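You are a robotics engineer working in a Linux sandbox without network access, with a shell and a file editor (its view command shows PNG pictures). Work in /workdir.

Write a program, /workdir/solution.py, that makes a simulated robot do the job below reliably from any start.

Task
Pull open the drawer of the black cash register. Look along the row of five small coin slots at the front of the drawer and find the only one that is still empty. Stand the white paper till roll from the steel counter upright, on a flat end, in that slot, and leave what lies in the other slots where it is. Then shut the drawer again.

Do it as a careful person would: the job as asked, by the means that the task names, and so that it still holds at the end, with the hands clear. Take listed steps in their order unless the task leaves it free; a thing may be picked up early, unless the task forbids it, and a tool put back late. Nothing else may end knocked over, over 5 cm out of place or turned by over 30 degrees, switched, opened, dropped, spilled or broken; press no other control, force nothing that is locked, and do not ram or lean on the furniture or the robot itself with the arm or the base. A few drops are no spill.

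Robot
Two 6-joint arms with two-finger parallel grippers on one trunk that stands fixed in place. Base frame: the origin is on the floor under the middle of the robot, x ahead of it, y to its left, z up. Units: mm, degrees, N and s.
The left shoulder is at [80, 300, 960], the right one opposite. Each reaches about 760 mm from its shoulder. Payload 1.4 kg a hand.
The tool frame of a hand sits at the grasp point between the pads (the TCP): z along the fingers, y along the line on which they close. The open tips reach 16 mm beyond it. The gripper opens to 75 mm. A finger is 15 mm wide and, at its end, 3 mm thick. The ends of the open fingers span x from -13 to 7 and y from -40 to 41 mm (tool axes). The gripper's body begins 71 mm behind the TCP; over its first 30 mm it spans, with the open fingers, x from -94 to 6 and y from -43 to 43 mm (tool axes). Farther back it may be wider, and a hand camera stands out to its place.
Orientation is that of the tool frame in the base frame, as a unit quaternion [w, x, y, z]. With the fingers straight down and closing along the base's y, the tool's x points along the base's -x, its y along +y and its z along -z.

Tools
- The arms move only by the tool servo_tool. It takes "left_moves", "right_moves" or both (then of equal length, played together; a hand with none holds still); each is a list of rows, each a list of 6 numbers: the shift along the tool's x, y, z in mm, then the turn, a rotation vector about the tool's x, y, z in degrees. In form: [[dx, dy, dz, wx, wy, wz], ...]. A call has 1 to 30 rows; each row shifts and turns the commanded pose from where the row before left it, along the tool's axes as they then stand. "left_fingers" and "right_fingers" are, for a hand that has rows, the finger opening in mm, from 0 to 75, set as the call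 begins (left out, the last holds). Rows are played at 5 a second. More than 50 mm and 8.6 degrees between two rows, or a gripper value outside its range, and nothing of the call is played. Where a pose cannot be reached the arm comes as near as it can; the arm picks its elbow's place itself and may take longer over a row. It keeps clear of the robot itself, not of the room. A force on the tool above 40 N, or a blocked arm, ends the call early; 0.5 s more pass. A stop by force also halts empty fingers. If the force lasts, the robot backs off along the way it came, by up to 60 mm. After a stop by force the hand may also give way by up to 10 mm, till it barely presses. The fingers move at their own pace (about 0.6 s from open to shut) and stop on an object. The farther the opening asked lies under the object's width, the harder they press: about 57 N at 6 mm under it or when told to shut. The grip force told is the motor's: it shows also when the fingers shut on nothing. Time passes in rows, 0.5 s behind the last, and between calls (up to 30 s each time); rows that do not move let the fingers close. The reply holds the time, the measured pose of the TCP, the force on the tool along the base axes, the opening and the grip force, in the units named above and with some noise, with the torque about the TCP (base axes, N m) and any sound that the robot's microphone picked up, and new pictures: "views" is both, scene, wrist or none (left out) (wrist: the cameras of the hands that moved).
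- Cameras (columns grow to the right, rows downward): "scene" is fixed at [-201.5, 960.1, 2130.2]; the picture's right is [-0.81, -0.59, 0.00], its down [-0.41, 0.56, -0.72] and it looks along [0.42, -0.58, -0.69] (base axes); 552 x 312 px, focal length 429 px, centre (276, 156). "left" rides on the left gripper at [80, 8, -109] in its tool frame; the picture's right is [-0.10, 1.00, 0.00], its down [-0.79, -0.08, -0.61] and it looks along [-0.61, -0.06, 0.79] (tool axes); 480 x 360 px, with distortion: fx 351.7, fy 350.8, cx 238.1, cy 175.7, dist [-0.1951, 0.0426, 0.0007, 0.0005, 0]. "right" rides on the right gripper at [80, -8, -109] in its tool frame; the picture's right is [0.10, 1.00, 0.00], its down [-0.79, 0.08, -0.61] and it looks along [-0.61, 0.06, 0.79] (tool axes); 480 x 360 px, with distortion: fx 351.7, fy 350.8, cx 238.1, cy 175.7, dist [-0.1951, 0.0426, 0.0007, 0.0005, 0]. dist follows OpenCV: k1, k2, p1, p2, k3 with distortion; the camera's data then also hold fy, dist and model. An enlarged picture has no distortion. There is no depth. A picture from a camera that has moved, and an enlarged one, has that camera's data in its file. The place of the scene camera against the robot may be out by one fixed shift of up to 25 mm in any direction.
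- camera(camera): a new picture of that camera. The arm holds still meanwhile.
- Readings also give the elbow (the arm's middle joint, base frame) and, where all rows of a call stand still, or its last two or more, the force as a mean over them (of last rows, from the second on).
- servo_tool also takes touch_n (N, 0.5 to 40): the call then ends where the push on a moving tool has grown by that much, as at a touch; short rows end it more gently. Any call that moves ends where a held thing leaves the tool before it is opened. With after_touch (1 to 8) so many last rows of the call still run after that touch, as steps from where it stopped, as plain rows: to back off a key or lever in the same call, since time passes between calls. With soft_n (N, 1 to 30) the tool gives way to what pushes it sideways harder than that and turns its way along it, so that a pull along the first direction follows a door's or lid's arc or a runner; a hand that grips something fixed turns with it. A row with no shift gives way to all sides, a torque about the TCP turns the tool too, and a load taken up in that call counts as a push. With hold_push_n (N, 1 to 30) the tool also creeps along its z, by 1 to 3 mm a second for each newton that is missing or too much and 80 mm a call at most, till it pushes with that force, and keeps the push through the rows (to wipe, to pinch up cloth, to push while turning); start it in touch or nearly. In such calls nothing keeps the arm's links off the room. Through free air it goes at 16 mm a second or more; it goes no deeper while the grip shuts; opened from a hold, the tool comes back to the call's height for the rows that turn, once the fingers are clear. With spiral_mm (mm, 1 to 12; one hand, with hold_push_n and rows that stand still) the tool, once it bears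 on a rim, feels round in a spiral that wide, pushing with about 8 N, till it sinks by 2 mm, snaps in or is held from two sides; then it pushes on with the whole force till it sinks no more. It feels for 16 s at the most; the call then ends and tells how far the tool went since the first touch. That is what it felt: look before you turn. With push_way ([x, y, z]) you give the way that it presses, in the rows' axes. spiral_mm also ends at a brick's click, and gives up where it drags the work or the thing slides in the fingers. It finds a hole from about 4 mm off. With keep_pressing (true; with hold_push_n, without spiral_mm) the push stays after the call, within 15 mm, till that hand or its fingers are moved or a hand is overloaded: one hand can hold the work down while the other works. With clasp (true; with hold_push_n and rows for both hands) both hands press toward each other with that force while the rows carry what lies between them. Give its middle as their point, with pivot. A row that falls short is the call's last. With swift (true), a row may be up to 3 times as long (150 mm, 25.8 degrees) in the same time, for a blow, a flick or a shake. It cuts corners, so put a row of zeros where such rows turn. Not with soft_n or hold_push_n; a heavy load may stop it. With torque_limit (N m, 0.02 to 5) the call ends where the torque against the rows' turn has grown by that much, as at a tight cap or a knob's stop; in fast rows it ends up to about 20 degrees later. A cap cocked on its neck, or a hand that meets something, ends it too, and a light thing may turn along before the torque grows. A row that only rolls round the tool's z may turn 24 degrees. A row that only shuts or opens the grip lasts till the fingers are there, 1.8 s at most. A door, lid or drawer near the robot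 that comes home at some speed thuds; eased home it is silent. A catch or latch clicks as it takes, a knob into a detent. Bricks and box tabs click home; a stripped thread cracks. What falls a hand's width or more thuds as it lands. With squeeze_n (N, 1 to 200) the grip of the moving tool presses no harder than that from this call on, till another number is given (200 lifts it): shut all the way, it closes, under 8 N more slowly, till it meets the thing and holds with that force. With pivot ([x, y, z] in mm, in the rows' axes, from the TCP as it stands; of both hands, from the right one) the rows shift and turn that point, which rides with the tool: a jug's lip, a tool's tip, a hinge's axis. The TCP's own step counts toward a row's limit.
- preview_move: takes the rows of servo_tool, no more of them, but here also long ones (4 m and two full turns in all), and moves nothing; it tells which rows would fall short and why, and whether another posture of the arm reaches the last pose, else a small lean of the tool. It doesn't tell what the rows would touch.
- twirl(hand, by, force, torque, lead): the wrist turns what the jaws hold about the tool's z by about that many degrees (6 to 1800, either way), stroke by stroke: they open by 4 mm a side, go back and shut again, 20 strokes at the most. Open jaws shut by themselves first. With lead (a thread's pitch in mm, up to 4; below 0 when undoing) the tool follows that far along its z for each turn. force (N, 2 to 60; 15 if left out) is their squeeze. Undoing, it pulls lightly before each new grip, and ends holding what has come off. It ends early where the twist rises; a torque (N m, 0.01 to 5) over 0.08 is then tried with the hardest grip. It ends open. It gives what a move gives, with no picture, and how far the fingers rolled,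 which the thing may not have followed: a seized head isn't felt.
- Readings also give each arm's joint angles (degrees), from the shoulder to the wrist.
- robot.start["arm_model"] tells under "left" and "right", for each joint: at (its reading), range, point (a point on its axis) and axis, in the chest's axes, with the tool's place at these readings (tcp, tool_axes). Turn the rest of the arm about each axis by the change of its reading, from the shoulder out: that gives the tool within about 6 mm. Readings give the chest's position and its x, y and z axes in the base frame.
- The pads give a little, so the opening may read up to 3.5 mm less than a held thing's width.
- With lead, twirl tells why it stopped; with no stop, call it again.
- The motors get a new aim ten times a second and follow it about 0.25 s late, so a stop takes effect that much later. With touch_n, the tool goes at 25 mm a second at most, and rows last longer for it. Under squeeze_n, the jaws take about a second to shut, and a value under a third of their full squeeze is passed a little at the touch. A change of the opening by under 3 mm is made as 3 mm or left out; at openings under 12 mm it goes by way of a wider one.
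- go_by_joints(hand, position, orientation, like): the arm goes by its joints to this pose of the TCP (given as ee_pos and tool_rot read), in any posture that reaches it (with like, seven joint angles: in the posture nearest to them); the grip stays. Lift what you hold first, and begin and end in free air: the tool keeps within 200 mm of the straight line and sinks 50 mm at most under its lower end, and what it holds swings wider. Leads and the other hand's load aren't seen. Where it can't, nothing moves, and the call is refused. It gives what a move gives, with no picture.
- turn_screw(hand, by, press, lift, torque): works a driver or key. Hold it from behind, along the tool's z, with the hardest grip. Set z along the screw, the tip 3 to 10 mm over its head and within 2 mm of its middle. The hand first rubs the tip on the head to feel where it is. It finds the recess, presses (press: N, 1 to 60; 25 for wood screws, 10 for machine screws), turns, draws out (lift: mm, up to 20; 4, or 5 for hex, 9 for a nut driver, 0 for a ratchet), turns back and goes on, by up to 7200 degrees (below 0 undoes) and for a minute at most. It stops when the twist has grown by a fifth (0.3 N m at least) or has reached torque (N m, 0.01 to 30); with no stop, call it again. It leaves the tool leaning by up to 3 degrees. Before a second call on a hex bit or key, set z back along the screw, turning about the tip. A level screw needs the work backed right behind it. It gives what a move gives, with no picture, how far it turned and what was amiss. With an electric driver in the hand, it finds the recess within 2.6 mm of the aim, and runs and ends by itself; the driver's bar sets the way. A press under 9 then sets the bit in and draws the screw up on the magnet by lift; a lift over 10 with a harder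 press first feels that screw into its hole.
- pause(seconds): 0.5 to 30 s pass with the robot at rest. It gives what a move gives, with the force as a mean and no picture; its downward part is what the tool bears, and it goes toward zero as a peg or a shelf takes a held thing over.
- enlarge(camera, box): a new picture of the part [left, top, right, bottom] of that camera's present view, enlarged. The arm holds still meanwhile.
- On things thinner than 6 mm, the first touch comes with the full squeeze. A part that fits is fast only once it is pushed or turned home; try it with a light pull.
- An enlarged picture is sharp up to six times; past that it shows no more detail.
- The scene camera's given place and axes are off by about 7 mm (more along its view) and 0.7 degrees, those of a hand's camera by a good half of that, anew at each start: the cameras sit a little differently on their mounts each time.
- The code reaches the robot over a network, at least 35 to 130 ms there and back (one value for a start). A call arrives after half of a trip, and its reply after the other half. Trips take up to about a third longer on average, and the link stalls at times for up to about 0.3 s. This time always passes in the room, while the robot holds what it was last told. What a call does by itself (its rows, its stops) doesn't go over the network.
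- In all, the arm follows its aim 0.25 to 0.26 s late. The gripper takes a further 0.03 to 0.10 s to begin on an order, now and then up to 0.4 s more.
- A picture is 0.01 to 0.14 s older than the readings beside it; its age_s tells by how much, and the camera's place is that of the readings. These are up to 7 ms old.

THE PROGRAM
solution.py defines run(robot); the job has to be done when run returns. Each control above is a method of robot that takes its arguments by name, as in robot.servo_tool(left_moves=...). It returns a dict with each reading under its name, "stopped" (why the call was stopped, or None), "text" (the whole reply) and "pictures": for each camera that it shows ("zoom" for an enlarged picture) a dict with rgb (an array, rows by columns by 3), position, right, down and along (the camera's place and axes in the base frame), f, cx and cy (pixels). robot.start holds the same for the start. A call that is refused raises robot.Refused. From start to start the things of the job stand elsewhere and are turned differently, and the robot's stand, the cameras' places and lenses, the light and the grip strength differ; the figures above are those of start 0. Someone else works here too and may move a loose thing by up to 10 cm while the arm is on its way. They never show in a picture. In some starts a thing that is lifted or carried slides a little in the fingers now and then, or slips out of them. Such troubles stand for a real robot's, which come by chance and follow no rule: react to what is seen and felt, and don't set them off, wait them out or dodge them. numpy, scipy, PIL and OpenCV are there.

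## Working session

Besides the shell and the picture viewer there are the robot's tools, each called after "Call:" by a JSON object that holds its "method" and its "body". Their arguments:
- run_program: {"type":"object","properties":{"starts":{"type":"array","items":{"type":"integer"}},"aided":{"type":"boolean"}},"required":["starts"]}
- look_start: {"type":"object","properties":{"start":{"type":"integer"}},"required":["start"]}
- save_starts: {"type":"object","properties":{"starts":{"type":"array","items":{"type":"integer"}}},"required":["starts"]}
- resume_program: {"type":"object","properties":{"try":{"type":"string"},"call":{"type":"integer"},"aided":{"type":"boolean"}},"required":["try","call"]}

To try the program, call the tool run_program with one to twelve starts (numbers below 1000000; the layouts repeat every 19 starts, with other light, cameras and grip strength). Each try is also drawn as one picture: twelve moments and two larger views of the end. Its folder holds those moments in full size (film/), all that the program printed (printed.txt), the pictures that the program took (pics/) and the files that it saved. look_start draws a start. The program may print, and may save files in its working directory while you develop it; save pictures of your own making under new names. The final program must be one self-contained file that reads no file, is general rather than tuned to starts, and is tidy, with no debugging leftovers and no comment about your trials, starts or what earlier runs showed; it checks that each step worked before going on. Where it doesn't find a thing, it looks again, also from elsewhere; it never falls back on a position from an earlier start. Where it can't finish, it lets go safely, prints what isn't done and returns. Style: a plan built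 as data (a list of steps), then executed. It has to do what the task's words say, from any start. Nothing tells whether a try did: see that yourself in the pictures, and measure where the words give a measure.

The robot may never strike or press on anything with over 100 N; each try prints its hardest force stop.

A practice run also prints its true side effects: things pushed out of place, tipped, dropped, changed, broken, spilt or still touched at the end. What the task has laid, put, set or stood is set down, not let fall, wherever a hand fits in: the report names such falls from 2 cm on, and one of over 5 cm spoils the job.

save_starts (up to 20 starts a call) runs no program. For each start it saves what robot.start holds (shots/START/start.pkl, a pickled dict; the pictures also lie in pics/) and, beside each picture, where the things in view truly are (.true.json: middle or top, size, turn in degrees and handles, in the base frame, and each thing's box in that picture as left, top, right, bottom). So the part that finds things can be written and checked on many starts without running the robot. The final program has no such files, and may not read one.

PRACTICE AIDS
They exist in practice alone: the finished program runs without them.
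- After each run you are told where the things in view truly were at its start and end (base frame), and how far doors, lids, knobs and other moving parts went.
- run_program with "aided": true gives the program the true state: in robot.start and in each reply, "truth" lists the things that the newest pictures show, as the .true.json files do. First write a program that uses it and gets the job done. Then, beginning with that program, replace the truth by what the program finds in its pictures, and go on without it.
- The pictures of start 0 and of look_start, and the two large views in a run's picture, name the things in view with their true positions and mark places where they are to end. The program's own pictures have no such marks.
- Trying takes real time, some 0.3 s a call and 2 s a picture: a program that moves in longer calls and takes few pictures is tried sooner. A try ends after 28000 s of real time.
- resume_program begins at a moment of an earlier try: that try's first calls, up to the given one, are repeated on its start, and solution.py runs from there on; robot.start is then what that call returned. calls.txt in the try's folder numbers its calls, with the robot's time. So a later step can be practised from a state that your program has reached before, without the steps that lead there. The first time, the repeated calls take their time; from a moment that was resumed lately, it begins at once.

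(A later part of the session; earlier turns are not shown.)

```bash
cd /workdir && cat dev/vision.py
```

```text
from collections import namedtuple

import cv2
import numpy as np
from scipy.optimize import least_squares
from scipy.spatial.transform import Rotation

# ---------------------------------------------------------------- geometry

UP = np.array([0.0, 0.0, 1.0])


def rot(vector):
    """Rotation matrices of rotation vectors in degrees."""
    return Rotation.from_rotvec(np.array(vector, float), degrees=True).as_matrix()


def rotvec(matrix):
    return Rotation.from_matrix(matrix).as_rotvec(degrees=True)


def norm(v):
    return np.linalg.norm(v, axis=-1)


def unit(v):
    return v / np.maximum(norm(v), 1e-9)[..., None]


def grid(*axes):
    return np.stack(np.meshgrid(*axes, indexing='ij'), -1).reshape(-1, len(axes)).astype(float)


def search(score, best, spread, first=3000, rounds=7):
    """Maximise a batch score by random search in a shrinking neighbourhood."""
    rng = np.random.default_rng(0)
    best, spread = np.array(best, float), np.array(spread, float)
    for count in [first] + [300] * rounds:
        trials = np.vstack([best, best + spread * rng.uniform(-1, 1, (count, len(best)))])
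        scores = score(trials)
        best, spread = trials[scores.argmax()], spread * (0.3 if count == first else 0.65)
    return best, scores.max()


# ---------------------------------------------------------------- the things

COUNTER = 900.0
ROLL_RADIUS, ROLL_HALF, CORE_RADIUS = 25.0, 25.0, 6.3

KEY_AXES = rot([0, -17.6, 0])
KEY_SPOTS = grid(24 * np.arange(4), [25, 1, -23, -71, -95, -119])
KEYS = np.array([120.5, 0, 155.3]) + np.c_[KEY_SPOTS, np.zeros(24)] @ KEY_AXES.T
KEY_HALF, KEY_HEIGHT = 9.5, 2.9
GREEN_KEY, RED_KEY = 5, 23
WHITE_KEYS = [k for k in range(24) if k not in (GREEN_KEY, RED_KEY)]

SLOT_X, SLOT_FLOOR, DIVIDER_TOP = 86.0, 23.0, 58.7
SLOT_Y = 62.4 * np.array([2, 1, 0, -1, -2])
DIVIDERS = np.array([[[52, y, DIVIDER_TOP], [124, y, DIVIDER_TOP]] for y in SLOT_Y[1:] + 31.2]
                    + [[[132.4, y - 36, 65.5], [132.4, y + 36, 65.5]] for y in (-111, -37, 37, 111)]
                    + [[[x, y, 64], [x + 60, y, 64]] for x in (140, 200) for y in (-78, 0, 78)])

DRAWER_HALF = 156.0
# Walls that a hand has to clear, as x from and to, y from and to, and top: handle, front, back of the slots,
# housing, sides and dividers.
WALLS = np.array([[0, 26, -87, 87, 70], [24, 42, -164, 164, 80], [130, 135, -158, 158, 65.5], [300, 700, -172, 172, 180]]
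                 + [[42, 300, y - 5, y + 5, 65] for y in (-DRAWER_HALF, DRAWER_HALF)]
                 + [[42, 132, y - 2, y + 2, DIVIDER_TOP] for y in SLOT_Y[1:] + 31.2])


def wall_tops(points):
    """The height of the wall, if any, at each point of the drawer's frame."""
    x, y = points[..., :1], points[..., 1:2]
    within = (x > WALLS[:, 0]) & (x < WALLS[:, 1]) & (y > WALLS[:, 2]) & (y < WALLS[:, 3])
    return np.where(within, WALLS[:, 4], -np.inf).max(-1)


# ---------------------------------------------------------------- pictures

def sample(image, uv):
    """Bilinear samples of an image at the pixels uv[..., 2]."""
    flat = np.asarray(uv, np.float32).reshape(-1, 1, 2)
    parts = [cv2.remap(image, flat[i:i + 30000], None, cv2.INTER_LINEAR, borderMode=cv2.BORDER_REPLICATE)
             for i in range(0, len(flat), 30000)]
    return np.concatenate(parts).reshape(uv.shape[:-1] + image.shape[2:])


def blur(image, sigma):
    return cv2.GaussianBlur(image, (0, 0), sigma)


class View:
    """A picture with its camera: place p and axes R (right, down, along)."""

    def __init__(self, picture):
        self.rgb = np.asarray(picture['rgb'], np.float32)
        self.white = self.rgb.min(2)
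        self.light = np.log(blur(self.white, 1.0) + 25)
        self.size = np.array(self.rgb.shape[1::-1])
        self.p = np.array(picture['position'], float)
        self.R = Rotation.from_matrix(np.c_[picture['right'], picture['down'], picture['along']]).as_matrix()
        self.f = np.array([picture['f'], picture.get('fy', picture['f'])])
        self.c = np.array([picture['cx'], picture['cy']])
        self.dist = np.array(picture.get('dist', np.zeros(5)), float)

    def project(self, points):
        local = (points - self.p) @ self.R
        x = local[..., :2] / np.maximum(local[..., 2:], 1.0)
        k1, k2, p1, p2, k3 = self.dist
        r2 = (x * x).sum(-1, keepdims=True)
        x = x * (1 + r2 * (k1 + r2 * (k2 + r2 * k3)) + 2 * (x @ [p2, p1])[..., None]) + r2 * [p2, p1]
        return x * self.f + self.c

    def ray(self, uv):
        x = ((np.array(uv, float) - self.c) / self.f).reshape(1, 1, 2)
        return unit(self.R @ np.append(cv2.undistortPoints(x, np.eye(3), self.dist), 1))

    def inside(self, uv, margin=2):
        return ((uv >= margin) & (uv <= self.size - 1 - margin)).all(-1)

    def scale(self, point):
        """Pixels to a millimetre at that point."""
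        return self.f[0] / norm(point - self.p)


def blobs(mask, least):
    """Centres and areas of a mask's patches, the largest first."""
    _, _, stats, centres = cv2.connectedComponentsWithStats(mask.astype(np.uint8))
    found = [(c, a) for c, a in zip(centres[1:], stats[1:, cv2.CC_STAT_AREA]) if a >= least]
    return sorted(found, key=lambda blob: -blob[1])


def snap(view, pieces, ridge, reach):
    """Find short model lines in the picture.

    A piece is two end points and a point on its brighter side. Returns where each was found (pixel), its normal
    and its contrast. A ridge is a thin bright line, else it is a step. The reach is in mm."""
    a, b, bright = np.moveaxis(view.project(pieces), 1, 0)
    middle, normal = (a + b) / 2, unit((b - a)[:, ::-1] * [1, -1])
    normal *= np.where(((bright - middle) * normal).sum(1) < 0, -1, 1)[:, None]
    scale = view.scale(pieces[:, :2].mean((0, 1)))
    gap = int(4 * np.clip(2.5 * scale, 2.5, 6))
    span = int(4 * max(reach * scale, 1.5))
    offsets = np.arange(-span - gap, span + gap + 1) / 4
    along = a[:, None] + (b - a)[:, None] * np.linspace(0, 1, 15)[:, None]
    profile = sample(view.white, along[:, :, None] + normal[:, None, None] * offsets[:, None]).mean(1)
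    profile = cv2.GaussianBlur(profile, (13, 1), 2.5)

    def shifted(by):
        return profile[:, gap + by:gap + by + 2 * span + 1]

    contrast = np.where(ridge[:, None], shifted(0) - (shifted(-gap) + shifted(gap)) / 2, shifted(3) - shifted(-3))
    near = offsets[gap:-gap]
    peak = (contrast * (1 - 0.3 * (near / near[-1]) ** 2)).argmax(1)
    rows = np.arange(len(peak))
    peak = np.array([max(range(max(k - 2, 0), min(k + 3, len(near))), key=c.__getitem__) for k, c in zip(peak, contrast)])
    found = middle + normal * near[peak, None]
    valid = view.inside(a) & view.inside(b) & view.inside(found, 3) & (peak > 0) & (peak < 2 * span)
    return found, normal, contrast[rows, peak] * valid


def fit(view, model, ridge, sigma, reaches):
    """Fit the parameters of model(x) -> pieces to the picture. Returns them and which pieces were matched."""
    x = np.zeros(len(sigma))
    for reach in reaches:
        found, normal, contrast = snap(view, model(x), ridge, reach)
        full = np.where(ridge, 4.0, max(0.5 * np.percentile(contrast[~ridge], 80), 6.0) if (~ridge).any() else 1)
        weight = np.clip(1.5 * contrast / full - 0.5, 0, 1)
        noise = max(0.4, 0.15 * reach * view.scale(model(x)[0, 0]))

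        def misses(x):
            return ((view.project(model(x)[:, :2]).mean(1) - found) * normal).sum(1)

        for _ in range(3):
            trust = weight / np.sqrt(1 + (misses(x) / (2.5 * noise)) ** 2 * (_ > 0 or reach != reaches[0]))
            x = least_squares(lambda x: np.r_[trust * misses(x) / noise, x / sigma], x, max_nfev=6).x
    return x, (weight > 0.3) & (np.abs(misses(x)) < 3 * noise)


# ---------------------------------------------------------------- seeing the register

class Pose:
    def __init__(self, p, R):
        self.p, self.R = np.array(p, float), np.array(R, float)

    def __call__(self, points):
        """Local points in the outer frame."""
        return self.p + np.asarray(points, float) @ self.R.T

    def local(self, points):
        return (points - self.p) @ self.R


def spot_keypad(view):
    """The register's rough pose as this camera sees it, from the green or red key among the white ones, or None."""
    r, g, b = np.moveaxis(blur(view.rgb, 0.7), 2, 0)
    green, red = (g - np.maximum(r, b)) / (g + 20), (r - 1.3 * np.maximum(g, b)) / (r + 20)
    around = np.r_[grid([-21, 93], KEY_SPOTS[:6, 1]), grid(24 * np.arange(4), [46, -44, -50, -140])]
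    dark = KEYS[0] + np.c_[around - KEY_SPOTS[0], np.full(len(around), -KEY_HEIGHT)] @ KEY_AXES.T
    points = np.r_[KEYS[WHITE_KEYS], dark, KEYS[[GREEN_KEY, RED_KEY]]]
    best, best_score = None, 0.55
    for key, mask in ((GREEN_KEY, green > 0.2), (RED_KEY, red > 0.25)):
        for centre, area in blobs(mask, 6)[:25]:
            ray = view.ray(centre)
            distance = (COUNTER + KEYS[key, 2] - view.p[2]) / min(ray[2], -0.05)
            width = 21 * view.f[0] / max(distance, 1)
            if not (100 < distance < 2500 and 0.1 < area / width ** 2 < 2.5):
                continue
            white = blur(cv2.dilate(view.white, np.ones((1 + 2 * int(width / 12),) * 2)), 0.15 * width)

            def pose(x):
                return view.p + ray * distance * np.exp(x[:, :1]), rot(x[:, 1:] * [1, 1, 0]) @ rot(x[:, 1:] * UP)

            def score(x):
                p, R = pose(x)
                uv = view.project(p[:, None] + (points - KEYS[key]) @ R.transpose(0, 2, 1))
                value, seen = sample(white, uv), view.inside(uv)
                level = np.percentile(value[:, :22], 70, axis=1)[:, None] + 10
                lit = np.clip(value / level, 0.3, 1) - 0.65
                colours = np.clip(sample(green, uv[:, -2]), 0, 0.2) + np.clip(sample(red, uv[:, -1]), 0, 0.2)
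                keys, rest = ((lit * seen)[:, part].sum(1) / np.maximum(seen[:, part].sum(1), 16)
                              for part in (slice(22), slice(22, -2)))
                return 1.25 * (keys - rest) + 0.4 * colours

            x, value = search(score, np.zeros(4), [0.35, 9, 9, 45], rounds=4)
            if value > best_score:
                p, R = (part[0] for part in pose(x[None]))
                best, best_score = Pose(p - R @ KEYS[key], R), value
    return best


def key_edges(eye):
    """The outlines of the keys as they show from the eye (register frame), but for gaps that the keys hide."""
    pieces = []
    for centre in KEYS:
        for out, along in ((0, 1), (1, 0)):
            for sign in (-1, 1):
                outward, step = sign * KEY_AXES[:, out], 0.75 * KEY_HALF * KEY_AXES[:, along]
                middle = centre + KEY_HALF * outward
                slope = (eye - middle) @ outward / ((eye - middle) @ KEY_AXES[:, 2])
                if abs(slope) < 1.2 or norm(KEYS - centre - 24 * outward).min() > 2:
                    middle = middle - KEY_HEIGHT * KEY_AXES[:, 2] * (slope > 0)
                    pieces.append([middle - step, middle + step, centre])
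    return np.array(pieces)


def fit_register(view, rough, opening=None, reaches=(7, 5, 4, 3, 3, 2, 2)):
    """Refine the register's pose on the keys, and on the dividers if the drawer is open.

    Returns the pose, the opening, the share of key edges that were matched, and which dividers were."""
    keys = key_edges(rough.local(view.p))
    lines = DIVIDERS[:0 if opening is None else None, [0, 1, 0]]
    ridge = np.arange(len(keys) + len(lines)) >= len(keys)
    pivot = KEYS.mean(0)

    def pose(x):
        R = rot(x[3:6]) @ rough.R
        return Pose(rough(pivot) + x[:3] - R @ pivot, R)

    def model(x):
        return pose(x)(np.r_[keys, lines - [(opening or 0) + x[6], 0, 0]])

    x, matched = fit(view, model, ridge, np.array([20, 20, 20, 5, 5, 5, 5.0]), reaches)
    return pose(x), (opening or 0) + x[6], matched[~ridge].mean(), matched[ridge]


# ---------------------------------------------------------------- seeing the roll

# A roll as seen: with the shares of its outline and of its core's rim that were matched, and its contrast.
Roll = namedtuple('Roll', 'centre axis outline core contrast')
PIECES = np.arange(40)  # 32 of the outline, then 8 of the core's rim
HOLDING_FINGER = np.array([[7, 24, 16], [-9, 24, 16], [-9, 27, 16], [7, 27, 16], [7, 45, -46], [7, 24, -71], [-75, 24, -71], [-75, 43, -71]])


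def roll_outline(eye, centre, axis):
    """Pieces of the outline of rolls (centres and axes in rows), and of the core's rim on the end that shows."""
    centre, axis = centre[:, None], axis[:, None]
    height = ((eye - centre) * axis).sum(-1, keepdims=True)
    across = eye - centre - height * axis
    front, side = unit(across), np.cross(axis, unit(across))
    limb = np.arccos(np.clip(ROLL_RADIUS / norm(across)[..., None], 0, 1))

    def point(angle, level, radius):
        return centre + level * axis + radius * (np.cos(angle) * front + np.sin(angle) * side)

    def arc(first, last, count, level, radius, bright):
        angles = [first + (last - first) * (np.arange(count) + t)[:, None] / count for t in (0.2, 0.8, 0.5)]
        bulge = radius / np.cos(0.25 * (last - first) / count)
        return np.stack([point(angles[0], level, bulge), point(angles[1], level, bulge), bright(angles[2])], 2)

    def middle(angle):
        return centre + 0 * angle

    pieces = []
    for end in (1, -1):
        shows = end * height > ROLL_HALF
        pieces.append(arc(np.where(shows, limb, -limb), np.where(shows, 2 * np.pi - limb, limb), 10,
                          end * ROLL_HALF, ROLL_RADIUS, middle))
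        levels = np.linspace(-22, 22, 7)[:, None]
        pieces.append(np.stack([point(end * limb, levels[:-1], ROLL_RADIUS), point(end * limb, levels[1:], ROLL_RADIUS),
                                middle(levels[1:])], 2))
    level = np.sign(height) * ROLL_HALF
    pieces.append(arc(0 * limb, 2 * np.pi, 8, level, CORE_RADIUS, lambda angle: point(angle, level, 15)))
    return np.concatenate(pieces, 1)


def roll_score(view, centres, axes, shown=PIECES):
    """How much brighter than their surroundings rolls at these places would be."""
    a, b, bright = np.moveaxis(view.project(roll_outline(view.p, centres, axes)[:, shown]), 2, 0)
    middle = (a + b) / 2
    step = unit(bright - middle) * 3.5 * view.scale(centres)[:, None, None]
    contrast = np.clip(sample(view.light, middle + step) - sample(view.light, middle - step), -0.3, 0.7)
    return (contrast * view.inside(middle)).mean(1)


def fit_roll(view, centre, axis, shown=PIECES):
    """Refine a roll's centre and axis on those pieces of its outline that show."""
    def place(x):
        return (centre + x[:3])[None], (rot(x[3:]) @ axis)[None]

    x, matched = fit(view, lambda x: roll_outline(view.p, *place(x))[0, shown], np.zeros(len(shown), bool),
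                     np.array([25, 25, 25, 8, 8, 8.0]), (5, 3, 2, 1.5))
    return Roll(place(x)[0][0], place(x)[1][0], matched[shown < 32].mean(), matched[shown >= 32].sum() / 8,
                roll_score(view, *place(x), shown)[0])


def track_roll(view, centre, axis, reach, shown=PIECES):
    """The roll within that reach of where it is expected."""
    x, _ = search(lambda x: roll_score(view, centre + x[:, :3], rot(x[:, 3:]) @ axis, shown), np.zeros(6), [reach] * 3 + [6] * 3)
    return fit_roll(view, centre + x[:3], rot(x[3:]) @ axis, shown)


def pieces_past_walls(view, centre, axis, drawer):
    """The pieces of a roll's outline that the drawer's walls don't hide; all, if those are too few to go by."""
    middles = drawer.local(roll_outline(view.p, centre[None], axis[None])[0, :, :2].mean(1))[:, None]
    sights = middles + unit(drawer.local(view.p) - middles) * np.arange(0, 150, 2)[:, None]
    clear = (sights[..., 2] > wall_tops(sights)).all(1)
    return PIECES[clear] if clear[:32].sum() >= 12 else PIECES


def pieces_past_finger(view, centre, axis, tool):
    """The pieces of a held roll's outline that the nearer finger doesn't hide."""
    finger = tool(HOLDING_FINGER * [1, np.sign(tool.local(view.p)[1]), 1])
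    hull, margin = cv2.convexHull(np.float32(view.project(finger))), 2 * view.scale(centre)
    middles = view.project(roll_outline(view.p, centre[None], axis[None])[0, :, :2].mean(1))
    return PIECES[[cv2.pointPolygonTest(hull, middle.tolist(), True) < -margin for middle in middles]]


def spot_rolls(view, level, within):
    """The roll-like things in the picture, standing, tilted or lying, whose centres are near that height in a region."""
    seeds = []
    for size in 7.5 * 1.5 ** np.arange(6):
        response = blur(view.white, 0.5 * size) - blur(view.white, 1.5 * size)
        peaks = (response == cv2.dilate(response, np.ones((2 * int(size) + 1,) * 2))) & (response > 15)
        for v, u in zip(*np.nonzero(peaks)):
            ray = view.ray((u, v))
            ray = ray * (level - view.p[2]) / min(ray[2], -0.02)
            if within(view.p + ray) and 0.5 < size * norm(ray) / (ROLL_RADIUS * view.f[0]) < 2:
                seeds.append((response[v, u], ray))
    found = []
    for _, ray in sorted(seeds, key=lambda seed: -seed[0])[:3]:
        for axis, turns in ((UP, [6, 6, 0]), (UP, [55, 55, 0]), ([1.0, 0, 0], [0, 15, 90])):
            def place(x):
                return view.p + (ray + x[:, :2] @ view.R.T[:2]) * np.exp(x[:, 2:3]), rot(x[:, 3:]) @ axis

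            x, score = search(lambda x: roll_score(view, *place(x)), np.zeros(6), [16, 16, 0.2, *turns])
            if score > 0.2:
                found.append(fit_roll(view, *(part[0] for part in place(x[None]))))
    return [roll for roll in found if abs(roll.centre[2] - level) < 70]


def likeness(roll):
    return roll.outline + 0.3 * roll.core + roll.contrast


# ---------------------------------------------------------------- seeing the fingers and the slots

FINGER_EDGES = np.array([[[6.6, 40.05, 11], [6.6, 43.64, -10]], [[6.6, 46.55, -18], [6.6, 58.18, -46]],
                         [[-14.7, 37.5, 8], [-39.2, 37.5, -30]]])


def camera_offset(view, tool):
    """How far the hand's camera sits from its given place (tool axes), from the outlines of the open fingers."""
    edges = tool(np.r_[FINGER_EDGES, FINGER_EDGES * [1, -1, 1]])
    points = edges[:, :1] + (edges[:, 1:] - edges[:, :1]) * np.linspace(0, 1, 14)[:, None]
    light = blur(np.log(view.rgb + 12), 1.0)
    slope = np.stack([cv2.Sobel(light, -1, 1, 0), cv2.Sobel(light, -1, 0, 1)], -1) / 8
    strengths = [np.float32(np.sqrt(norm(slope @ [v, -u])) - np.sqrt(norm(slope @ [u, v])))
                 for u, v in unit(np.diff(view.project(edges), axis=1)[:, 0])]

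    def score(offsets):
        uv = view.project(points - (offsets @ tool.R.T)[:, None, None])
        return np.mean([sample(strength, uv[:, k]).mean(1) for k, strength in enumerate(strengths)], 0)

    return search(score, np.zeros(3), [13, 13, 13], first=12000)[0]


def slot_contents(view, drawer):
    """For each coin slot, how much its most striking patch differs in colour from the drawer's black."""
    spots = grid(np.arange(-48, 44, 2), np.arange(-27, 28, 2), [0]).reshape(46, 28, 3)
    colours = np.array([sample(blur(view.rgb, 1.0), view.project(drawer(spots + [SLOT_X, y, SLOT_FLOOR + 7])))
                        for y in SLOT_Y])
    difference = colours - np.median(colours.reshape(-1, 3), 0)
    striking = np.maximum(difference.max(-1), 0) + np.ptp(difference, axis=-1)
    return np.array([cv2.erode(slot, np.ones((6, 5)), borderValue=0).max() for slot in striking])
```

```bash
cd /workdir && cat dev/arm.py; cat dev/wrap.py
```

```text
# ---------------------------------------------------------------- the arms

FRICTION = np.array([0.2, 0.75, 0.6, 0.4, 0.4, 0.35])  # degrees by which each joint trails its command


class Trouble(Exception):
    """A step did not work."""


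def slant(heading, pitch, roll=0.0):
    """Tool axes for fingers that point along a heading, pitched down, closing level, then rolled (degrees)."""
    return rot([0, 0, heading]) @ rot([0, 90 + pitch, 0]) @ rot([0, 0, roll])


def between(start, end, shift, angle):
    """Poses on the straight way to the end, at most that many mm and degrees apart."""
    turn = rotvec(end.R @ start.R.T)
    shares = np.linspace(0, 1, int(max(norm(end.p - start.p) / shift, norm(turn) / angle)) + 2)[1:]
    return [Pose(start.p + t * (end.p - start.p), rot(t * turn) @ start.R) for t in shares]


def underside(opening):
    """Points under the fingers, on the gripper's body and round the hand's camera (tool axes)."""
    z, across, side = grid(np.arange(-71, 17, 3), np.linspace(0, 1, 6), [-1, 1]).T
    y = side * (opening / 2 + across * np.interp(z, [-71, -46, -14, 16], [8, 21, 9, 2]))
    camera = [80, 8, -109] + grid(*[np.linspace(-13, 13, 6)] * 3) @ rot([0, -37.7, 0]).T
    return np.r_[np.c_[np.full(len(z), 6.6), y, z], grid([-94, 6], [-43, 43], [-71]), camera]


class Chain:
    """Kinematics of an arm, in the base frame."""

    def __init__(self, start, side):
        model = {name: np.array(value) for name, value in start['arm_model'][side].items()}
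        chest = Pose(start['chest position'], np.transpose(start['chest axes']))
        self.used = norm(model['axis']) > 0.5
        self.at, self.range = model['at'][self.used], model['range'][self.used]
        self.axis, self.point = unit(model['axis'][self.used]) @ chest.R.T, chest(model['point'][self.used])
        self.tool = Pose(chest(model['tcp']), chest.R @ Rotation.from_matrix(model['tool_axes'].T).as_matrix())

    def forward(self, q):
        p, R = self.tool.p, self.tool.R
        for turn, point in zip(rot(self.axis * (q - self.at)[:, None])[::-1], self.point[::-1]):
            p, R = point + turn @ (p - point), turn @ R
        return Pose(p, R)

    def nearest(self, pose, guess, margin=0.0):
        """The joint angles that come nearest to a pose, and by how much they miss it."""
        low, high = self.range[:, 0] + margin * np.array([3, 3, 24, 3, 3, 1]), self.range[:, 1] - 2 * margin

        def misses(q):
            got = self.forward(q)
            return np.r_[got.p - pose.p, 3 * rotvec(got.R @ pose.R.T)]

        result = least_squares(misses, np.clip(guess, low + 0.1, high - 0.1), bounds=(low, high), max_nfev=40, xtol=1e-5)
        return result.x, norm(result.fun)

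    def inverse(self, pose, guess):
        """Joint angles for a pose, clear of the joints' ends and of the stretched elbow, or None."""
        for start in (guess, self.at):
            q, miss = self.nearest(pose, start, margin=1.0)
            if miss < 0.5:
                return q
        return None


class Arm:
    """One arm. Its methods take and give true poses: the readings, corrected by what the cameras last showed."""

    def __init__(self, robot, side):
        self.robot, self.side, self.reply = robot, side, robot.start
        self.chain = Chain(robot.start, side)
        self.aim, self.lead, self.sag, self.friction = self.read, np.zeros(6), np.zeros(6), FRICTION
        self.shift, self.turn = np.zeros(3), np.eye(3)
        view = View(robot.start['pictures'][side])
        self.eye = self.read.local(view.p) + camera_offset(view, self.read)

    def reading(self, name):
        return np.array(self.reply[f'{self.side}_{name}'], float)

    @property
    def read(self):
        return Pose(self.reading('ee_pos'), Rotation.from_quat(np.roll(self.reading('tool_rot'), -1)).as_matrix())

    @property
    def pose(self):
        return Pose(self.read.p + self.shift, self.turn @ self.read.R)

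    @property
    def joints(self):
        return self.chain.nearest(self.read, self.reading('joint angles')[self.chain.used])[0]

    def as_read(self, pose):
        return Pose(pose.p - self.shift, self.turn.T @ pose.R)

    @property
    def width(self):
        return float(self.reading('opening'))

    def bend(self, pose):
        """The elbow's angle at a pose, or 0 if it is out of reach."""
        q = self.chain.inverse(self.as_read(pose), self.joints)
        return 0 if q is None else q[2]

    def correct(self, seen, known):
        """Something that was taken to lie at `seen` lies at `known`: the hand is off by as much."""
        self.shift = known(seen.local(self.pose.p)) - self.read.p
        self.turn = known.R @ seen.R.T @ self.turn

    def play(self, poses, fingers=None, **options):
        """Run through commanded poses. Returns why the call was stopped, or None."""
        for first in range(0, len(poses), 30):
            path = [self.aim] + poses[first:first + 30]
            rows = [np.r_[a.local(b.p), rotvec(a.R.T @ b.R)].tolist() for a, b in zip(path, path[1:])]
            orders = {f'{self.side}_moves': rows, **({} if fingers is None else {f'{self.side}_fingers': fingers})}
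            self.reply = self.robot.servo_tool(**orders, **options)
            stopped = self.reply['stopped'] or ('out of reach' if 'out of reach' in self.reply['text'] else None)
            self.aim = path[-1]
            if stopped or 'soft_n' in options:
                self.aim, self.lead = self.read, np.zeros(6)
            if stopped:
                return stopped
        return None

    def follow(self, path, step, **options):
        """Take the joints along a path, easing in and out, by at most `step` mm a row.

        Each joint is led by its sag, and by its friction in the way that it turns."""
        poses, turn = [self.chain.forward(q) for q in path], min(step / 4, 4.5)
        lengths = [max(norm(b.p - a.p) / step, norm(rotvec(b.R @ a.R.T)) / turn, np.abs(change).max() / (1.2 * turn))
                   for a, b, change in zip(poses, poses[1:], np.diff(path, axis=0))]
        count = int(sum(lengths)) + 3
        pace = np.minimum(3, np.minimum(np.arange(count + 1) + 1, np.arange(count, -1, -1)))
        marks = np.cumsum(pace) / pace.sum() * sum(lengths)
        rows = np.transpose([np.interp(marks, np.cumsum([0] + lengths), joint) for joint in np.transpose(path)])
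        self.sag = np.clip(self.chain.nearest(self.aim, path[0])[0] - path[0] - self.friction * self.lead, -3, 3)
        aims = []
        for before, after in zip([path[0], *rows], rows):
            self.lead = np.clip(self.lead + (after - before) / 0.08, -1, 1)
            aims.append(self.chain.forward(after + self.sag + self.friction * self.lead))
        stopped = self.play(between(self.aim, aims[0], 40, 7) + aims[1:], **options)
        if not stopped and 'soft_n' not in options and norm(self.read.p - poses[-1].p) > 35:
            self.relax()
            return 'the hand is held up'
        return stopped

    def move(self, pose, step=26, **options):
        """Go straight to a pose."""
        path = [self.joints]
        for waypoint in between(self.read, self.as_read(pose), 15, 4):
            path.append(self.chain.nearest(waypoint, path[-1])[0])
        return self.follow(path, step, **options)

    def nudge(self, shift, step=20, **options):
        return self.move(Pose(self.pose.p + shift, self.pose.R), step, **options)

    def settle(self, pose, within, step=12, **options):
        """Go to a pose, and correct the soft joints till they are about within that much of it along each axis.

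        How far a joint that turns back overshoots or falls short tells its friction."""
        for attempt in range(5):
            lead = self.lead
            stopped = self.move(pose, step, **options)
            if attempt and not stopped:
                miss = self.joints - self.chain.nearest(self.as_read(pose), self.joints)[0]
                self.friction = np.clip(self.friction - 0.15 * miss * (self.lead - lead), 0.3 * FRICTION, 1.6 * FRICTION)
            if stopped or (np.abs(self.pose.p - pose.p) < np.multiply(within, 1 + attempt / 4)).all():
                break
            step = min(step, 8)
        note('settle', side=self.side, n=attempt + 1, e=self.pose.p - pose.p, within=within, fr=self.friction)
        return stopped

    def swing(self, pose, **options):
        """Go to a pose along a straight line of the joints."""
        end = self.chain.inverse(self.as_read(pose), self.joints)
        if end is None:
            raise Trouble(f'the {self.side} hand cannot reach {pose.p.round()}')
        return self.follow(np.linspace(self.joints, end, 40), 26, **options)

    def relax(self):
        """After a move into contact, take the command back to where the arm is, so that it presses no more."""
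        self.lead = np.zeros(6)
        aim = self.chain.forward(self.joints + self.sag)
        self.play(between(self.aim, aim, 20, 4) + [aim])

    def grip(self, opening, **options):
        self.play([self.aim] * 4, fingers=opening, **options)
        return self.width

    def view(self, picture):
        view = View(picture)
        view.p = self.pose(self.eye)
        view.R = self.turn @ view.R
        return view

    def look(self):
        self.play([self.aim], views='wrist')
        return self.view(self.reply['pictures'][self.side])

    def look_closer(self, view, points):
        return self.view(enlarge(self.robot, self.side, view, points))


def enlarge(robot, camera, view, points):
    """An enlarged picture of the part of a view that holds these points."""
    uv = view.project(points)
    low = np.clip(uv.min(0) - 8, 0, view.size - 30)
    high = np.clip(uv.max(0) + 8, low + 30, view.size)
    return robot.enlarge(camera=camera, box=[int(v) for v in np.r_[low, high]])['pictures']['zoom']


import pickle as _pickle
np.set_printoptions(precision=1, suppress=True, linewidth=200)
_LOG = []


def _plain(v):
    if isinstance(v, dict): return {k: _plain(x) for k, x in v.items()}
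    if isinstance(v, tuple): return tuple(_plain(x) for x in v)
    if isinstance(v, Pose): return (v.p, v.R)
    return v


def note(tag, **kw):
    _LOG.append(('note', tag, _plain(kw)))


class _Spy:
    def __init__(self, robot):
        self._r, self.start, self.Refused = robot, robot.start, robot.Refused
        _LOG.append(('start', {}, robot.start))

    def __getattr__(self, name):
        def call(**kw):
            r = getattr(self._r, name)(**kw)
            _LOG.append((name, kw, r))
            return r
        return call


_run = run


def run(robot):
    try:
        _run(_Spy(robot))
    finally:
        _pickle.dump(_LOG, open('log.pkl', 'wb'))
```

```bash
cd /workdir && cat dev/job.py
```

```text
# ---------------------------------------------------------------- the job

REGISTER_VIEWS = [Pose([474, -295, 1290], slant(45, 13, 131)), Pose([420, -200, 1230], slant(15, 15, 100))]
ROLL_VIEWS = [Pose([325, 295, 1130], slant(-12, 60, 10)), Pose([237, 373, 1189], slant(20, 40, 96)),
              Pose([234, 213, 1166], slant(-33, 39, -108))]
HANDLE_AXES, HANDLE_HEIGHT, HANDLE_DEPTH = slant(0, 13, 88), 59, 21
HANDLE_GAP, HANDLE_PLAY = 54, 6  # the open fingers come in this wide, and this much under the handle's middle
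GRASP_HEIGHT = 21  # the fingers take a standing roll this much over its centre, so that they stay over the dividers
SLOT_HEADING = -25  # the way that they point at the slot
HOVER = 76  # the roll crosses the drawer's walls this high over its seat
LANE = 165  # the slots come out to the counter's edge, so the roll is carried this far behind the handle

Cylinder = namedtuple('Cylinder', 'centre axis')  # the roll in the base frame, or as it is held, in the tool frame


def check(condition, trouble):
    if not condition:
        raise Trouble(trouble)


def freely(stopped):
    check(not stopped, f'a move was cut short: {stopped}')


def upright(pose):
    """The pose stood level on the counter."""
    return Pose([*pose.p[:2], COUNTER], rot(azimuth(pose.R[:, 0]) * UP))


def levelling(axis):
    """The small turn that makes an axis vertical."""
    return rot(np.degrees(np.cross(axis, UP)))


def holding(hold, centre, heading, lean=0.0):
    """The pose of a hand that has the roll at that place, upright but for a lean."""
    axes = slant(heading, np.degrees(np.arctan2(-hold.axis[2], -hold.axis[0])))
    axes = rot(-lean * axes[:, 1]) @ levelling(axes @ hold.axis) @ axes
    return Pose(centre - axes @ hold.centre, axes)


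def tilt(axis):
    return np.degrees(np.arccos(min(abs(axis[2]), 1)))


def azimuth(vector):
    return np.degrees(np.arctan2(vector[1], vector[0]))


def backward(pose):
    """The level direction from the fingertips toward the wrist."""
    return unit(np.cross(UP, pose.R[:, 1]))


def cheapest(options, extra):
    """Of (cost, option) pairs, the cheapest once a further cost, which is slow to find, is added; else (inf, None)."""
    least, best = np.inf, None
    for cost, option in sorted(options, key=lambda pair: pair[0]):
        if cost >= least:
            break
        cost += extra(option)
        if cost < least:
            least, best = cost, option
    return least, best


class Job:
    """What is known of the register and the roll, and the steps that change it.

    The right hand works the drawer and watches the slot; the left hand carries the roll."""

    def __init__(self, robot):
        self.robot, self.left, self.right = robot, Arm(robot, 'left'), Arm(robot, 'right')
        self.register = self.handle_bias = self.shut_at = self.slot = self.roll = self.held = None
        self.opening = self.along = 0.0

    @property
    def drawer(self):
        return Pose(self.register([-self.opening, 0, 0]), self.register.R)

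    @property
    def seat(self):
        """Where the roll's centre is to be."""
        return self.drawer([SLOT_X + 2, self.slot, SLOT_FLOOR + ROLL_HALF])

    def raise_hands(self, attempt):
        for hand in (self.left, self.right):
            freely(hand.move(Pose([*hand.pose.p[:2] - [10, 0], COUNTER + 145], slant(0, 68))))
        freely(self.left.move(ROLL_VIEWS[0]))

    # ---- the drawer

    def sight_keys(self):
        view = self.right.look()
        seen = spot_keypad(view)
        if seen is None:
            return None
        seen = fit_register(view, seen)[0]
        closer = self.right.look_closer(view, seen(KEYS.mean(0) + 1.35 * (KEYS - KEYS.mean(0))))
        seen, _, share, _ = fit_register(closer, seen)
        note('keys', share=share, p=seen.p, r=rotvec(seen.R))
        return seen if share > 0.6 else None

    def find_register(self, attempt):
        freely(self.right.swing(REGISTER_VIEWS[attempt % len(REGISTER_VIEWS)]))
        seen = self.sight_keys()
        check(seen, 'the register is not to be seen')
        self.register = upright(seen)
        self.right.correct(seen, self.register)
        self.along = np.clip(-100 - self.register.p[1], -40, 40)

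    def at_handle(self, shift):
        return Pose(self.drawer(np.add([0, self.along, HANDLE_HEIGHT], shift)), self.register.R @ HANDLE_AXES)

    def feel_forward(self, way, force):
        """Push the right hand on along the drawer's runners, by that way or till something holds it.

        The joints' friction can feel like a touch, so a stop counts only when repeated. Returns whether it clicked."""
        hand, inward = self.right, self.register.R[:, 0]
        start, went, stuck = hand.pose, -np.inf, 0
        for _ in range(10):
            stopped = hand.move(Pose(start.p + way * inward, start.R), 5, touch_n=force + 4 * stuck)
            before, went = went, (hand.pose.p - start.p) @ inward
            stuck = stuck + 1 if went - before < 2.5 else 0
            if 'click' in hand.reply['text']:
                return True
            if not stopped or stuck == 2:
                break
        return False

    def grip_handle(self):
        """Shut the fingers. If they have the handle, take the hand to be where the handle is; else open them."""
        hand = self.right
        gripped = 20 < hand.grip(0) < 34
        note('grip', w=hand.width, p=self.drawer.local(hand.pose.p))
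        if gripped:
            self.note_handle()
        else:
            hand.grip(HANDLE_GAP)
        return gripped

    def note_handle(self):
        hand = self.right
        self.handle_bias = hand.shift + self.at_handle([0, 0, HANDLE_PLAY]).p - hand.pose.p, hand.turn

    def take_handle(self, attempt):
        """Slip the upper finger in between the handle and the top of the drawer's front, and grip."""
        hand, rise = self.right, 0
        if self.opening:
            self.shut_drawer(0)
        freely(hand.swing(self.at_handle([-120, 30, 160]), fingers=HANDLE_GAP))
        seen = self.sight_keys()
        if seen is not None:
            hand.correct(seen, self.register)
        for _ in range(5):
            freely(hand.move(self.at_handle([-70, 0, rise])))
            freely(hand.settle(self.at_handle([-45, 0, rise]), 4))
            freely(hand.settle(self.at_handle([-30, 0, rise]), 3))
            self.feel_forward(55, 9)
            note('touch', p=self.register.local(hand.pose.p), rise=rise)
            if self.register.local(hand.pose.p)[0] < -12:
                rise += 8
            elif self.grip_handle():
                self.shut_at = hand.read.p
                return
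            else:
                rise -= 8
        hand.nudge(-70 * self.register.R[:, 0])
        raise Trouble('the handle is not in the fingers')

    def leave_handle(self, back):
        hand = self.right
        hand.grip(HANDLE_GAP)
        freely(hand.nudge(-back * self.register.R[:, 0]))
        freely(hand.nudge(130 * UP + 30 * self.register.R[:, 0]))

    def pull_drawer(self, attempt):
        hand, start, out = self.right, self.right.pose, -self.register.R[:, 0]
        way = next((way for way in range(288, 230, -6) if hand.bend(Pose(start.p + way * out, start.R))), 230)
        for _ in range(3):
            stopped = hand.nudge((way - self.opening) * out, 14, soft_n=8)
            self.opening = (hand.pose.p - start.p) @ out
            if not stopped or hand.width < 20:
                break
        note('pulled', way=way, d=hand.pose.p - start.p, w=hand.width, f=hand.reading('contact_force'))
        opened = hand.width > 20 and self.opening > 215
        if opened:
            # The runners' direction and the hand's own readings place the register better than a camera does.
            turn = rot(np.degrees(np.cross(out, unit(hand.pose.p - start.p))) * UP)
            place = self.shut_at + turn @ (self.register.p - start.p)
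            self.register, hand.turn = upright(Pose(place, turn @ self.register.R)), turn @ hand.turn
        self.note_handle()
        hand.shift = self.handle_bias[0]
        self.leave_handle(30)
        check(opened, 'the drawer did not come out')

    def shut_drawer(self, attempt):
        """Ease the drawer home by its handle, or failing a grip with the fingertips, and press till the catch clicks."""
        hand, inward = self.right, self.register.R[:, 0]
        hand.shift, hand.turn = self.handle_bias
        freely(hand.swing(self.at_handle([-10, 0, 130]), fingers=HANDLE_GAP))
        freely(hand.move(self.at_handle([-32, 0, 50])))
        freely(hand.settle(self.at_handle([-32, 0, 0]), 2.5))
        hand.move(self.at_handle([3, 0, 0]), 5)
        home = self.shut_at
        if not self.grip_handle():
            hand.move(self.at_handle([-35, 0, 0]))
            hand.grip(0)
            home = home - HANDLE_DEPTH * inward
        hand.nudge(max((home - hand.read.p) @ inward - 35, 0) * inward, 11, soft_n=8)
        for force in (14, 22, 30):
            click = self.feel_forward((home - hand.read.p) @ inward + 20 + force / 2, force)
            note('shut', click=click, f=force, p=hand.read.p - home, w=hand.width)
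            if click:
                break
        left = (home - hand.read.p) @ inward
        self.opening = 0.0 if click or left < 5 else left
        self.leave_handle(100)
        check(not self.opening, 'the drawer does not shut')

    # ---- the slots

    def watch(self, y, aside=0):
        """Take the right hand's camera to where it sees into the slot at that y, and return its view."""
        hand = self.right
        place = self.drawer([SLOT_X - 47 + aside, y - 207, 306])
        freely(hand.swing(Pose(place, self.register.R @ slant(56 + aside / 4, 20, 142)), fingers=0))
        view = hand.look()
        seen = fit_register(view, spot_keypad(view) or self.register)[0]
        seen, opening, keys, dividers = fit_register(view, seen, self.opening, (10, 8, 5, 3, 3, 2))
        note('drawer', keys=keys, div=dividers, o=opening, p=seen.p, r=rotvec(seen.R))
        check(keys > 0.5 and dividers > 0.6, 'the slots are not to be seen')
        self.opening = opening
        hand.correct(seen, self.register)
        return hand.view(hand.reply['pictures'][hand.side])

    def find_slot(self, attempt):
        view = self.watch(SLOT_Y[1], (0, -30, 25)[attempt % 3])
        contents = slot_contents(view, self.drawer)
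        note('contents', c=contents)
        emptiest, following = np.sort(contents)[:2]
        check(emptiest < 0.75 * following, 'no slot looks clearly empty')
        self.slot = SLOT_Y[contents.argmin()]
        if self.slot != SLOT_Y[1]:
            self.watch(self.slot)

    # ---- choosing the left hand's poses

    def overlap(self, pose, opening):
        """How much higher a hand at that pose has to be to clear the counter and the drawer's walls."""
        points = self.drawer.local(pose(underside(opening)))
        return max((np.maximum(wall_tops(points), 6) - points[:, 2]).max(), 0)

    def strain(self, pose, up):
        """A cost for how far the left arm has to stretch to be that high over a pose."""
        bend = self.left.bend(Pose(pose.p + up * UP, pose.R))
        return 0.5 * max(50 - bend, 0) if bend else np.inf

    def beside_drawer(self, point):
        """How far a point is to the left of the drawer."""
        return self.drawer.local(point)[1] - DRAWER_HALF

    def lean_at_slot(self, hold):
        """The cost, and the least lean, with which the arm can put a roll that is held so into the slot."""
        def pose(lean):
            return holding(hold, self.seat, SLOT_HEADING, lean)

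        options = [(1.5 * abs(lean) + self.overlap(pose(lean), 44), lean) for lean in range(-16, 17, 4)]
        return cheapest([option for option in options if option[0] < 40], lambda lean: self.strain(pose(lean), HOVER))

    def grasp(self):
        """A grasp across the roll, clear of the walls, that suits the slot if the roll stands; or None."""
        centre, axis = self.roll
        outward, standing = azimuth(centre - self.left.chain.point[0]), tilt(axis) < 20
        headings = outward + np.arange(-75, 31, 15) if standing else azimuth(axis) + grid([-180, 0, 180], [-12, 0, 12]).sum(1)
        options = []
        for heading, pitch in grid(headings[np.abs(headings - outward) < 110], np.arange(24, 53, 4)):
            axes = slant(heading, pitch)
            pose = Pose(centre + GRASP_HEIGHT * axis[2] * axis - 3 * rot(heading * UP)[:, 0], axes)
            lift = self.overlap(pose, self.gape())
            liking = 0.1 * abs(heading - outward) + 0.2 * abs(pitch - 44) if standing else abs(axes[:, 1] @ axis) * 30 + 0.3 * pitch
            if lift < 9 + tilt(axis) / 10:
                options.append((2 * lift + liking, Pose(pose.p + min(lift, 2 + tilt(axis) / 12) * UP, axes)))

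        def ease(pose):
            cost = self.strain(pose, 25)
            if standing and cost < np.inf:
                cost += self.lean_at_slot(Cylinder(pose.local(centre), axis @ pose.R))[0]
            return cost

        return cheapest(options, ease)[1]

    def gape(self):
        """How wide the fingers open for the roll."""
        return 75 if self.beside_drawer(self.roll.centre) > 0 else 62

    def pose_aside(self):
        """The pose that has the held roll on the counter beside the drawer, as upright as the arm can."""
        options = []
        for heading, pitch in grid(np.arange(-120, 121, 15), np.arange(28, 130, 4)):
            axes = slant(heading, pitch)
            lean = np.radians(tilt(axes @ self.held.axis))
            centre = self.drawer([LANE, DRAWER_HALF + 170, ROLL_HALF * np.cos(lean) + ROLL_RADIUS * np.sin(lean)])
            pose = Pose(centre - axes @ self.held.centre, axes)
            options.append((max(np.degrees(lean) - 5, 0) * 2 + 0.05 * abs(heading) + 5 * self.overlap(pose, 75), pose))
        return cheapest(options, lambda pose: self.strain(pose, 30))[1]

    # ---- the roll

    def on_counter(self, point):
        return self.beside_drawer(point) > 0 and norm(point - self.left.chain.point[0]) < 800

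    def in_drawer(self, point):
        x, y, _ = self.drawer.local(point)
        return 40 < x < self.opening and abs(y) < DRAWER_HALF

    def sight_roll(self, hand, level, within):
        """The roll, if that hand's camera shows it in a region and an enlarged picture bears it out."""
        view, found = hand.look(), []
        for seen in sorted(spot_rolls(view, level, within), key=likeness)[-2:]:
            closer = hand.look_closer(view, seen.centre + grid(*[[-40, 40]] * 3))
            found.append(fit_roll(closer, *seen[:2], pieces_past_walls(closer, *seen[:2], self.drawer)))
            note('spot', c=found[-1].centre, a=found[-1].axis * 57.3, m=tuple(found[-1][2:]))
        return max((seen for seen in found if seen.outline > 0.75 and seen.contrast > 0.4), key=likeness, default=None)

    def note_roll(self, seen):
        """Take the roll to be where it was seen on the counter. Its true height and uprightness correct the hand.

        From afar, its height tells the camera's pitch better than its outline does."""
        hand, axis, level = self.left, seen.axis * np.copysign(1, seen.axis[2]), COUNTER + ROLL_HALF
        turn = levelling(axis) if tilt(axis) < 12 else np.eye(3)
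        ray = turn @ (seen.centre - hand.pose.p)
        if norm(ray) > 220:
            rise = np.arcsin((level - hand.pose.p[2]) / norm(ray)) - np.arcsin(ray[2] / norm(ray))
            turn = rot(np.degrees(rise) * unit(np.cross(ray, UP))) @ turn
        centre = np.append((hand.pose.p + turn @ (seen.centre - hand.pose.p))[:2], level)
        hand.correct(Pose(seen.centre, np.eye(3)), Pose(centre, turn))
        self.roll = Cylinder(centre, turn @ axis)

    def follow_roll(self):
        """Look at the roll again. If it lies in the drawer, its place is known, and tells where the hand is."""
        hand = self.left
        view = hand.look()
        seen = track_roll(view, *self.roll, 30, pieces_past_walls(view, *self.roll, self.drawer))
        note('roll', c=seen.centre, a=seen.axis * 57.3, m=tuple(seen[2:]))
        check(seen.outline > 0.55 and seen.contrast > 0.3, 'the roll is not where it was')
        if self.in_drawer(self.roll.centre):
            hand.shift = hand.shift + self.roll.centre - seen.centre
        else:
            self.note_roll(seen)

    def withdraw(self, opening):
        """Open the left hand and take it up and back, clear of the roll."""
        hand, self.held = self.left, None
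        hand.relax()
        hand.grip(opening)
        hand.nudge(25 * UP + 5 * backward(hand.pose), 8)
        hand.nudge(max(COUNTER + 150 - hand.pose.p[2], 10) * UP + 40 * backward(hand.pose))

    def let_go(self):
        """Set the roll, if it is still held, down on the counter, and take the hand away."""
        hand = self.left
        pose = self.held and 40 < hand.width < 54 and self.pose_aside()
        if pose:
            hand.nudge(max(COUNTER + 145 - hand.pose.p[2], 0) * UP, 10)
            hand.move(Pose(pose.p + 70 * UP, hand.pose.R), 16)
            hand.move(Pose(pose.p + 45 * UP, pose.R), 16)
            hand.settle(Pose(pose.p + 25 * UP, pose.R), 5)
            hand.move(Pose(pose.p - 4 * UP, pose.R), 4)
            note('aside', p=pose, got=hand.pose, f=hand.reading('contact_force'))
        if self.held or hand.pose.p[2] < COUNTER + 135:
            self.withdraw(75 if pose else float(np.clip(hand.width, 59, 75)))
        hand.shift, hand.turn = np.zeros(3), np.eye(3)

    def find_roll(self, attempt):
        """Look for the roll on the counter and, as it may have slipped there, in the drawer."""
        hand = self.left
        self.let_go()
        for place in ROLL_VIEWS:
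            if norm(hand.pose.p - place.p) > 20:
                freely(hand.swing(place, fingers=75))
            seen = self.sight_roll(hand, COUNTER + ROLL_HALF, self.on_counter)
            if seen:
                return self.note_roll(seen)
            seen = self.sight_roll(self.right, COUNTER + DIVIDER_TOP, self.in_drawer)
            if seen:
                self.roll = Cylinder(seen.centre, seen.axis * np.copysign(1, seen.axis[2]))
                return
        raise Trouble('the roll is not to be seen')

    def lookout(self, grasp, back, up, steeper):
        """A pose in reach, back from a grasp and over it, from which the camera sees the roll."""
        heading, outward = azimuth(-backward(grasp)), azimuth(grasp.p - self.left.chain.point[0])
        for share, more in grid([0, 0.15, 0.3, 0.6], np.arange(steeper, -9, -4)):
            turn = rot(share * (outward - heading) * UP)
            pose = Pose(grasp.p + up * UP + back * turn @ backward(grasp), turn @ grasp.R @ rot([0, more, 0]))
            if self.left.bend(pose) and not self.overlap(pose, 75):
                return pose
        raise Trouble('the roll is out of reach')

    def pick_roll(self, attempt):
        """Come at the roll in stages, over its height, and look again at each, in case it has been moved."""
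        hand, higher = self.left, 1.5 if self.beside_drawer(self.roll.centre) < 60 else 1
        for back, up, steeper, step in ((100, 50, 16, 26), (45, 25, 8, 10)):
            grasp = self.grasp() or Pose(self.roll.centre + 60 * UP, slant(-15, 30))
            freely(hand.settle(self.lookout(grasp, back, up * higher, steeper), 2 + up / 10, step, fingers=self.gape()))
            self.follow_roll()
        grasp = self.grasp()
        check(grasp, 'the fingers cannot get at the roll')
        freely(hand.settle(grasp, 2, 10))
        check(42 < hand.grip(0) < 53, 'the roll is not in the fingers')
        note('grasp', w=hand.width, rel=hand.pose.p - self.roll.centre, pitch=np.degrees(np.arcsin(-grasp.R[2, 2])), head=azimuth(grasp.R[:, 2]), q=hand.joints)
        self.held = Cylinder(hand.pose.local(self.roll.centre) * [1, 0, 1], unit(self.roll.axis @ hand.pose.R * [1, 0, 1]))
        up = 25 if self.beside_drawer(self.roll.centre) > 70 else self.seat[2] + HOVER - self.roll.centre[2]
        inward = np.clip(LANE - self.drawer.local(self.roll.centre)[0], -8, 8) * self.register.R[:, 0]
        self.carry(Pose(hand.pose.p + up * UP + inward * (up == 25), grasp.R), 8)

    def carry(self, pose, step, within=np.inf):
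        hand = self.left
        stopped = hand.settle(pose, within, step)
        note('carry', q=hand.joints, e=hand.pose.p - pose.p, w=hand.width)
        check(hand.width > 40 and 'left the tool' not in (stopped or ''), 'the roll slipped out of the fingers')
        freely(stopped)

    def lean(self):
        lean = self.lean_at_slot(self.held)[1]
        note('lean', lean=lean)
        check(lean is not None, 'the roll sits askew in the fingers')
        return lean

    def sight_held(self):
        """Correct the left hand, and the roll's tilt in it, by where the right hand's camera sees the roll."""
        hand = self.left
        centre, axis = hand.pose(self.held.centre), hand.pose.R @ self.held.axis
        view = self.right.look()
        shown = pieces_past_finger(view, centre, axis, hand.pose)
        seen = track_roll(view, centre, axis, 35, shown)
        seen = fit_roll(self.right.look_closer(view, seen.centre + grid(*[[-35, 35]] * 3)), seen.centre, seen.axis, shown)
        note('observed', c=seen.centre - self.seat, d=seen.centre - centre, a=seen.axis * 57.3, m=tuple(seen[2:]))
        check(seen.outline > 0.6, 'the roll in the hand is not to be seen')
        hand.shift = hand.shift + seen.centre - centre
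        self.held = self.held._replace(axis=seen.axis @ hand.pose.R)
        return seen

    def bring_roll(self, attempt):
        """Carry the roll low over the counter to the drawer's side, then up and across to the slot."""
        lean = self.lean()
        if self.beside_drawer(self.roll.centre) > 70:
            for place in ([LANE, DRAWER_HALF + 75, ROLL_HALF + 35], [LANE - 15, DRAWER_HALF + 45, SLOT_FLOOR + ROLL_HALF + HOVER]):
                self.carry(holding(self.held, self.drawer(place), SLOT_HEADING, lean), 20)
        self.carry(holding(self.held, self.seat + HOVER * UP, SLOT_HEADING, lean), 20, 8)
        self.sight_held()

    def stand_roll(self, attempt):
        """Line the roll up just over the slot, lower it till it rests, and let go."""
        hand, seat = self.left, self.seat
        for _ in range(5):
            lean = self.lean()
            self.carry(holding(self.held, seat + 46 * UP, SLOT_HEADING, lean), 12, [4, 1.5, 4])
            seen = self.sight_held()
            off = np.abs((seen.centre - seat) @ self.register.R)
            if off[0] > 8 or off[1] > 3 or tilt(seen.axis) > abs(lean) + 5:
                continue
            for up, most in ((24, 32), (-3, 15)):
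                self.carry(holding(self.held, seat + up * UP, SLOT_HEADING, lean), 4)
                note('down', h=hand.pose(self.held.centre) - seat, f=hand.reading('contact_force'), up=up)
                if hand.pose(self.held.centre)[2] > seat[2] + most:
                    break
            else:
                note('release', s=self.right.look() and 0)
                return self.withdraw(58)
        raise Trouble('the roll does not go into the slot')

    def check_roll(self, attempt):
        """With the left hand away, the right hand's camera has to see the roll upright on the floor of the slot."""
        freely(self.left.move(ROLL_VIEWS[0], fingers=75))
        view = self.right.look()
        shown = pieces_past_walls(view, self.seat, UP, self.drawer)
        seen = track_roll(view, self.seat, UP, 18, shown)
        closer = self.right.look_closer(view, self.seat + grid(*[[-45, 45]] * 3))
        seen = fit_roll(closer, seen.centre, UP, shown)
        note('observed', c=seen.centre - self.seat, a=seen.axis * 57.3, m=tuple(seen[2:]))
        off = np.abs((seen.centre - self.seat) @ self.register.R)
        check(seen.outline > 0.65 and seen.core > 0.2 and tilt(seen.axis) < 11 and (off < [30, 12, 10]).all(),
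              'the roll does not stand in the slot')


Step = namedtuple('Step', 'aim action tries retry_from')
PLAN = [
    Step('raise the hands', Job.raise_hands, 2, Job.raise_hands),
    Step('find the register', Job.find_register, 4, Job.find_register),
    Step('take the handle', Job.take_handle, 3, Job.find_register),
    Step('pull the drawer open', Job.pull_drawer, 3, Job.take_handle),
    Step('find the empty slot', Job.find_slot, 3, Job.find_slot),
    Step('find the roll', Job.find_roll, 3, Job.find_roll),
    Step('pick up the roll', Job.pick_roll, 10, Job.find_roll),
    Step('bring the roll over the slot', Job.bring_roll, 10, Job.find_roll),
    Step('stand the roll in the slot', Job.stand_roll, 5, Job.find_roll),
    Step('see that the roll stands', Job.check_roll, 3, Job.find_roll),
    Step('shut the drawer', Job.shut_drawer, 3, Job.shut_drawer),
]


def run(robot):
    job, failures, index = Job(robot), [0] * len(PLAN), 0
    while index < len(PLAN):
        step = PLAN[index]
        try:
            step.action(job, failures[index])
            index += 1
        except (Trouble, robot.Refused) as trouble:
            print(f'{step.aim}: {trouble}')
            note('trouble', step=step.aim, why=str(trouble)[:80])
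            failures[index] += 1
            if failures[index] == step.tries:
                job.let_go()
                print('Not done: ' + '; '.join(step.aim for step in PLAN[index:]))
                return
            index = [other.action for other in PLAN].index(step.retry_from)
    print('The roll stands in the empty slot and the drawer is shut.')
```

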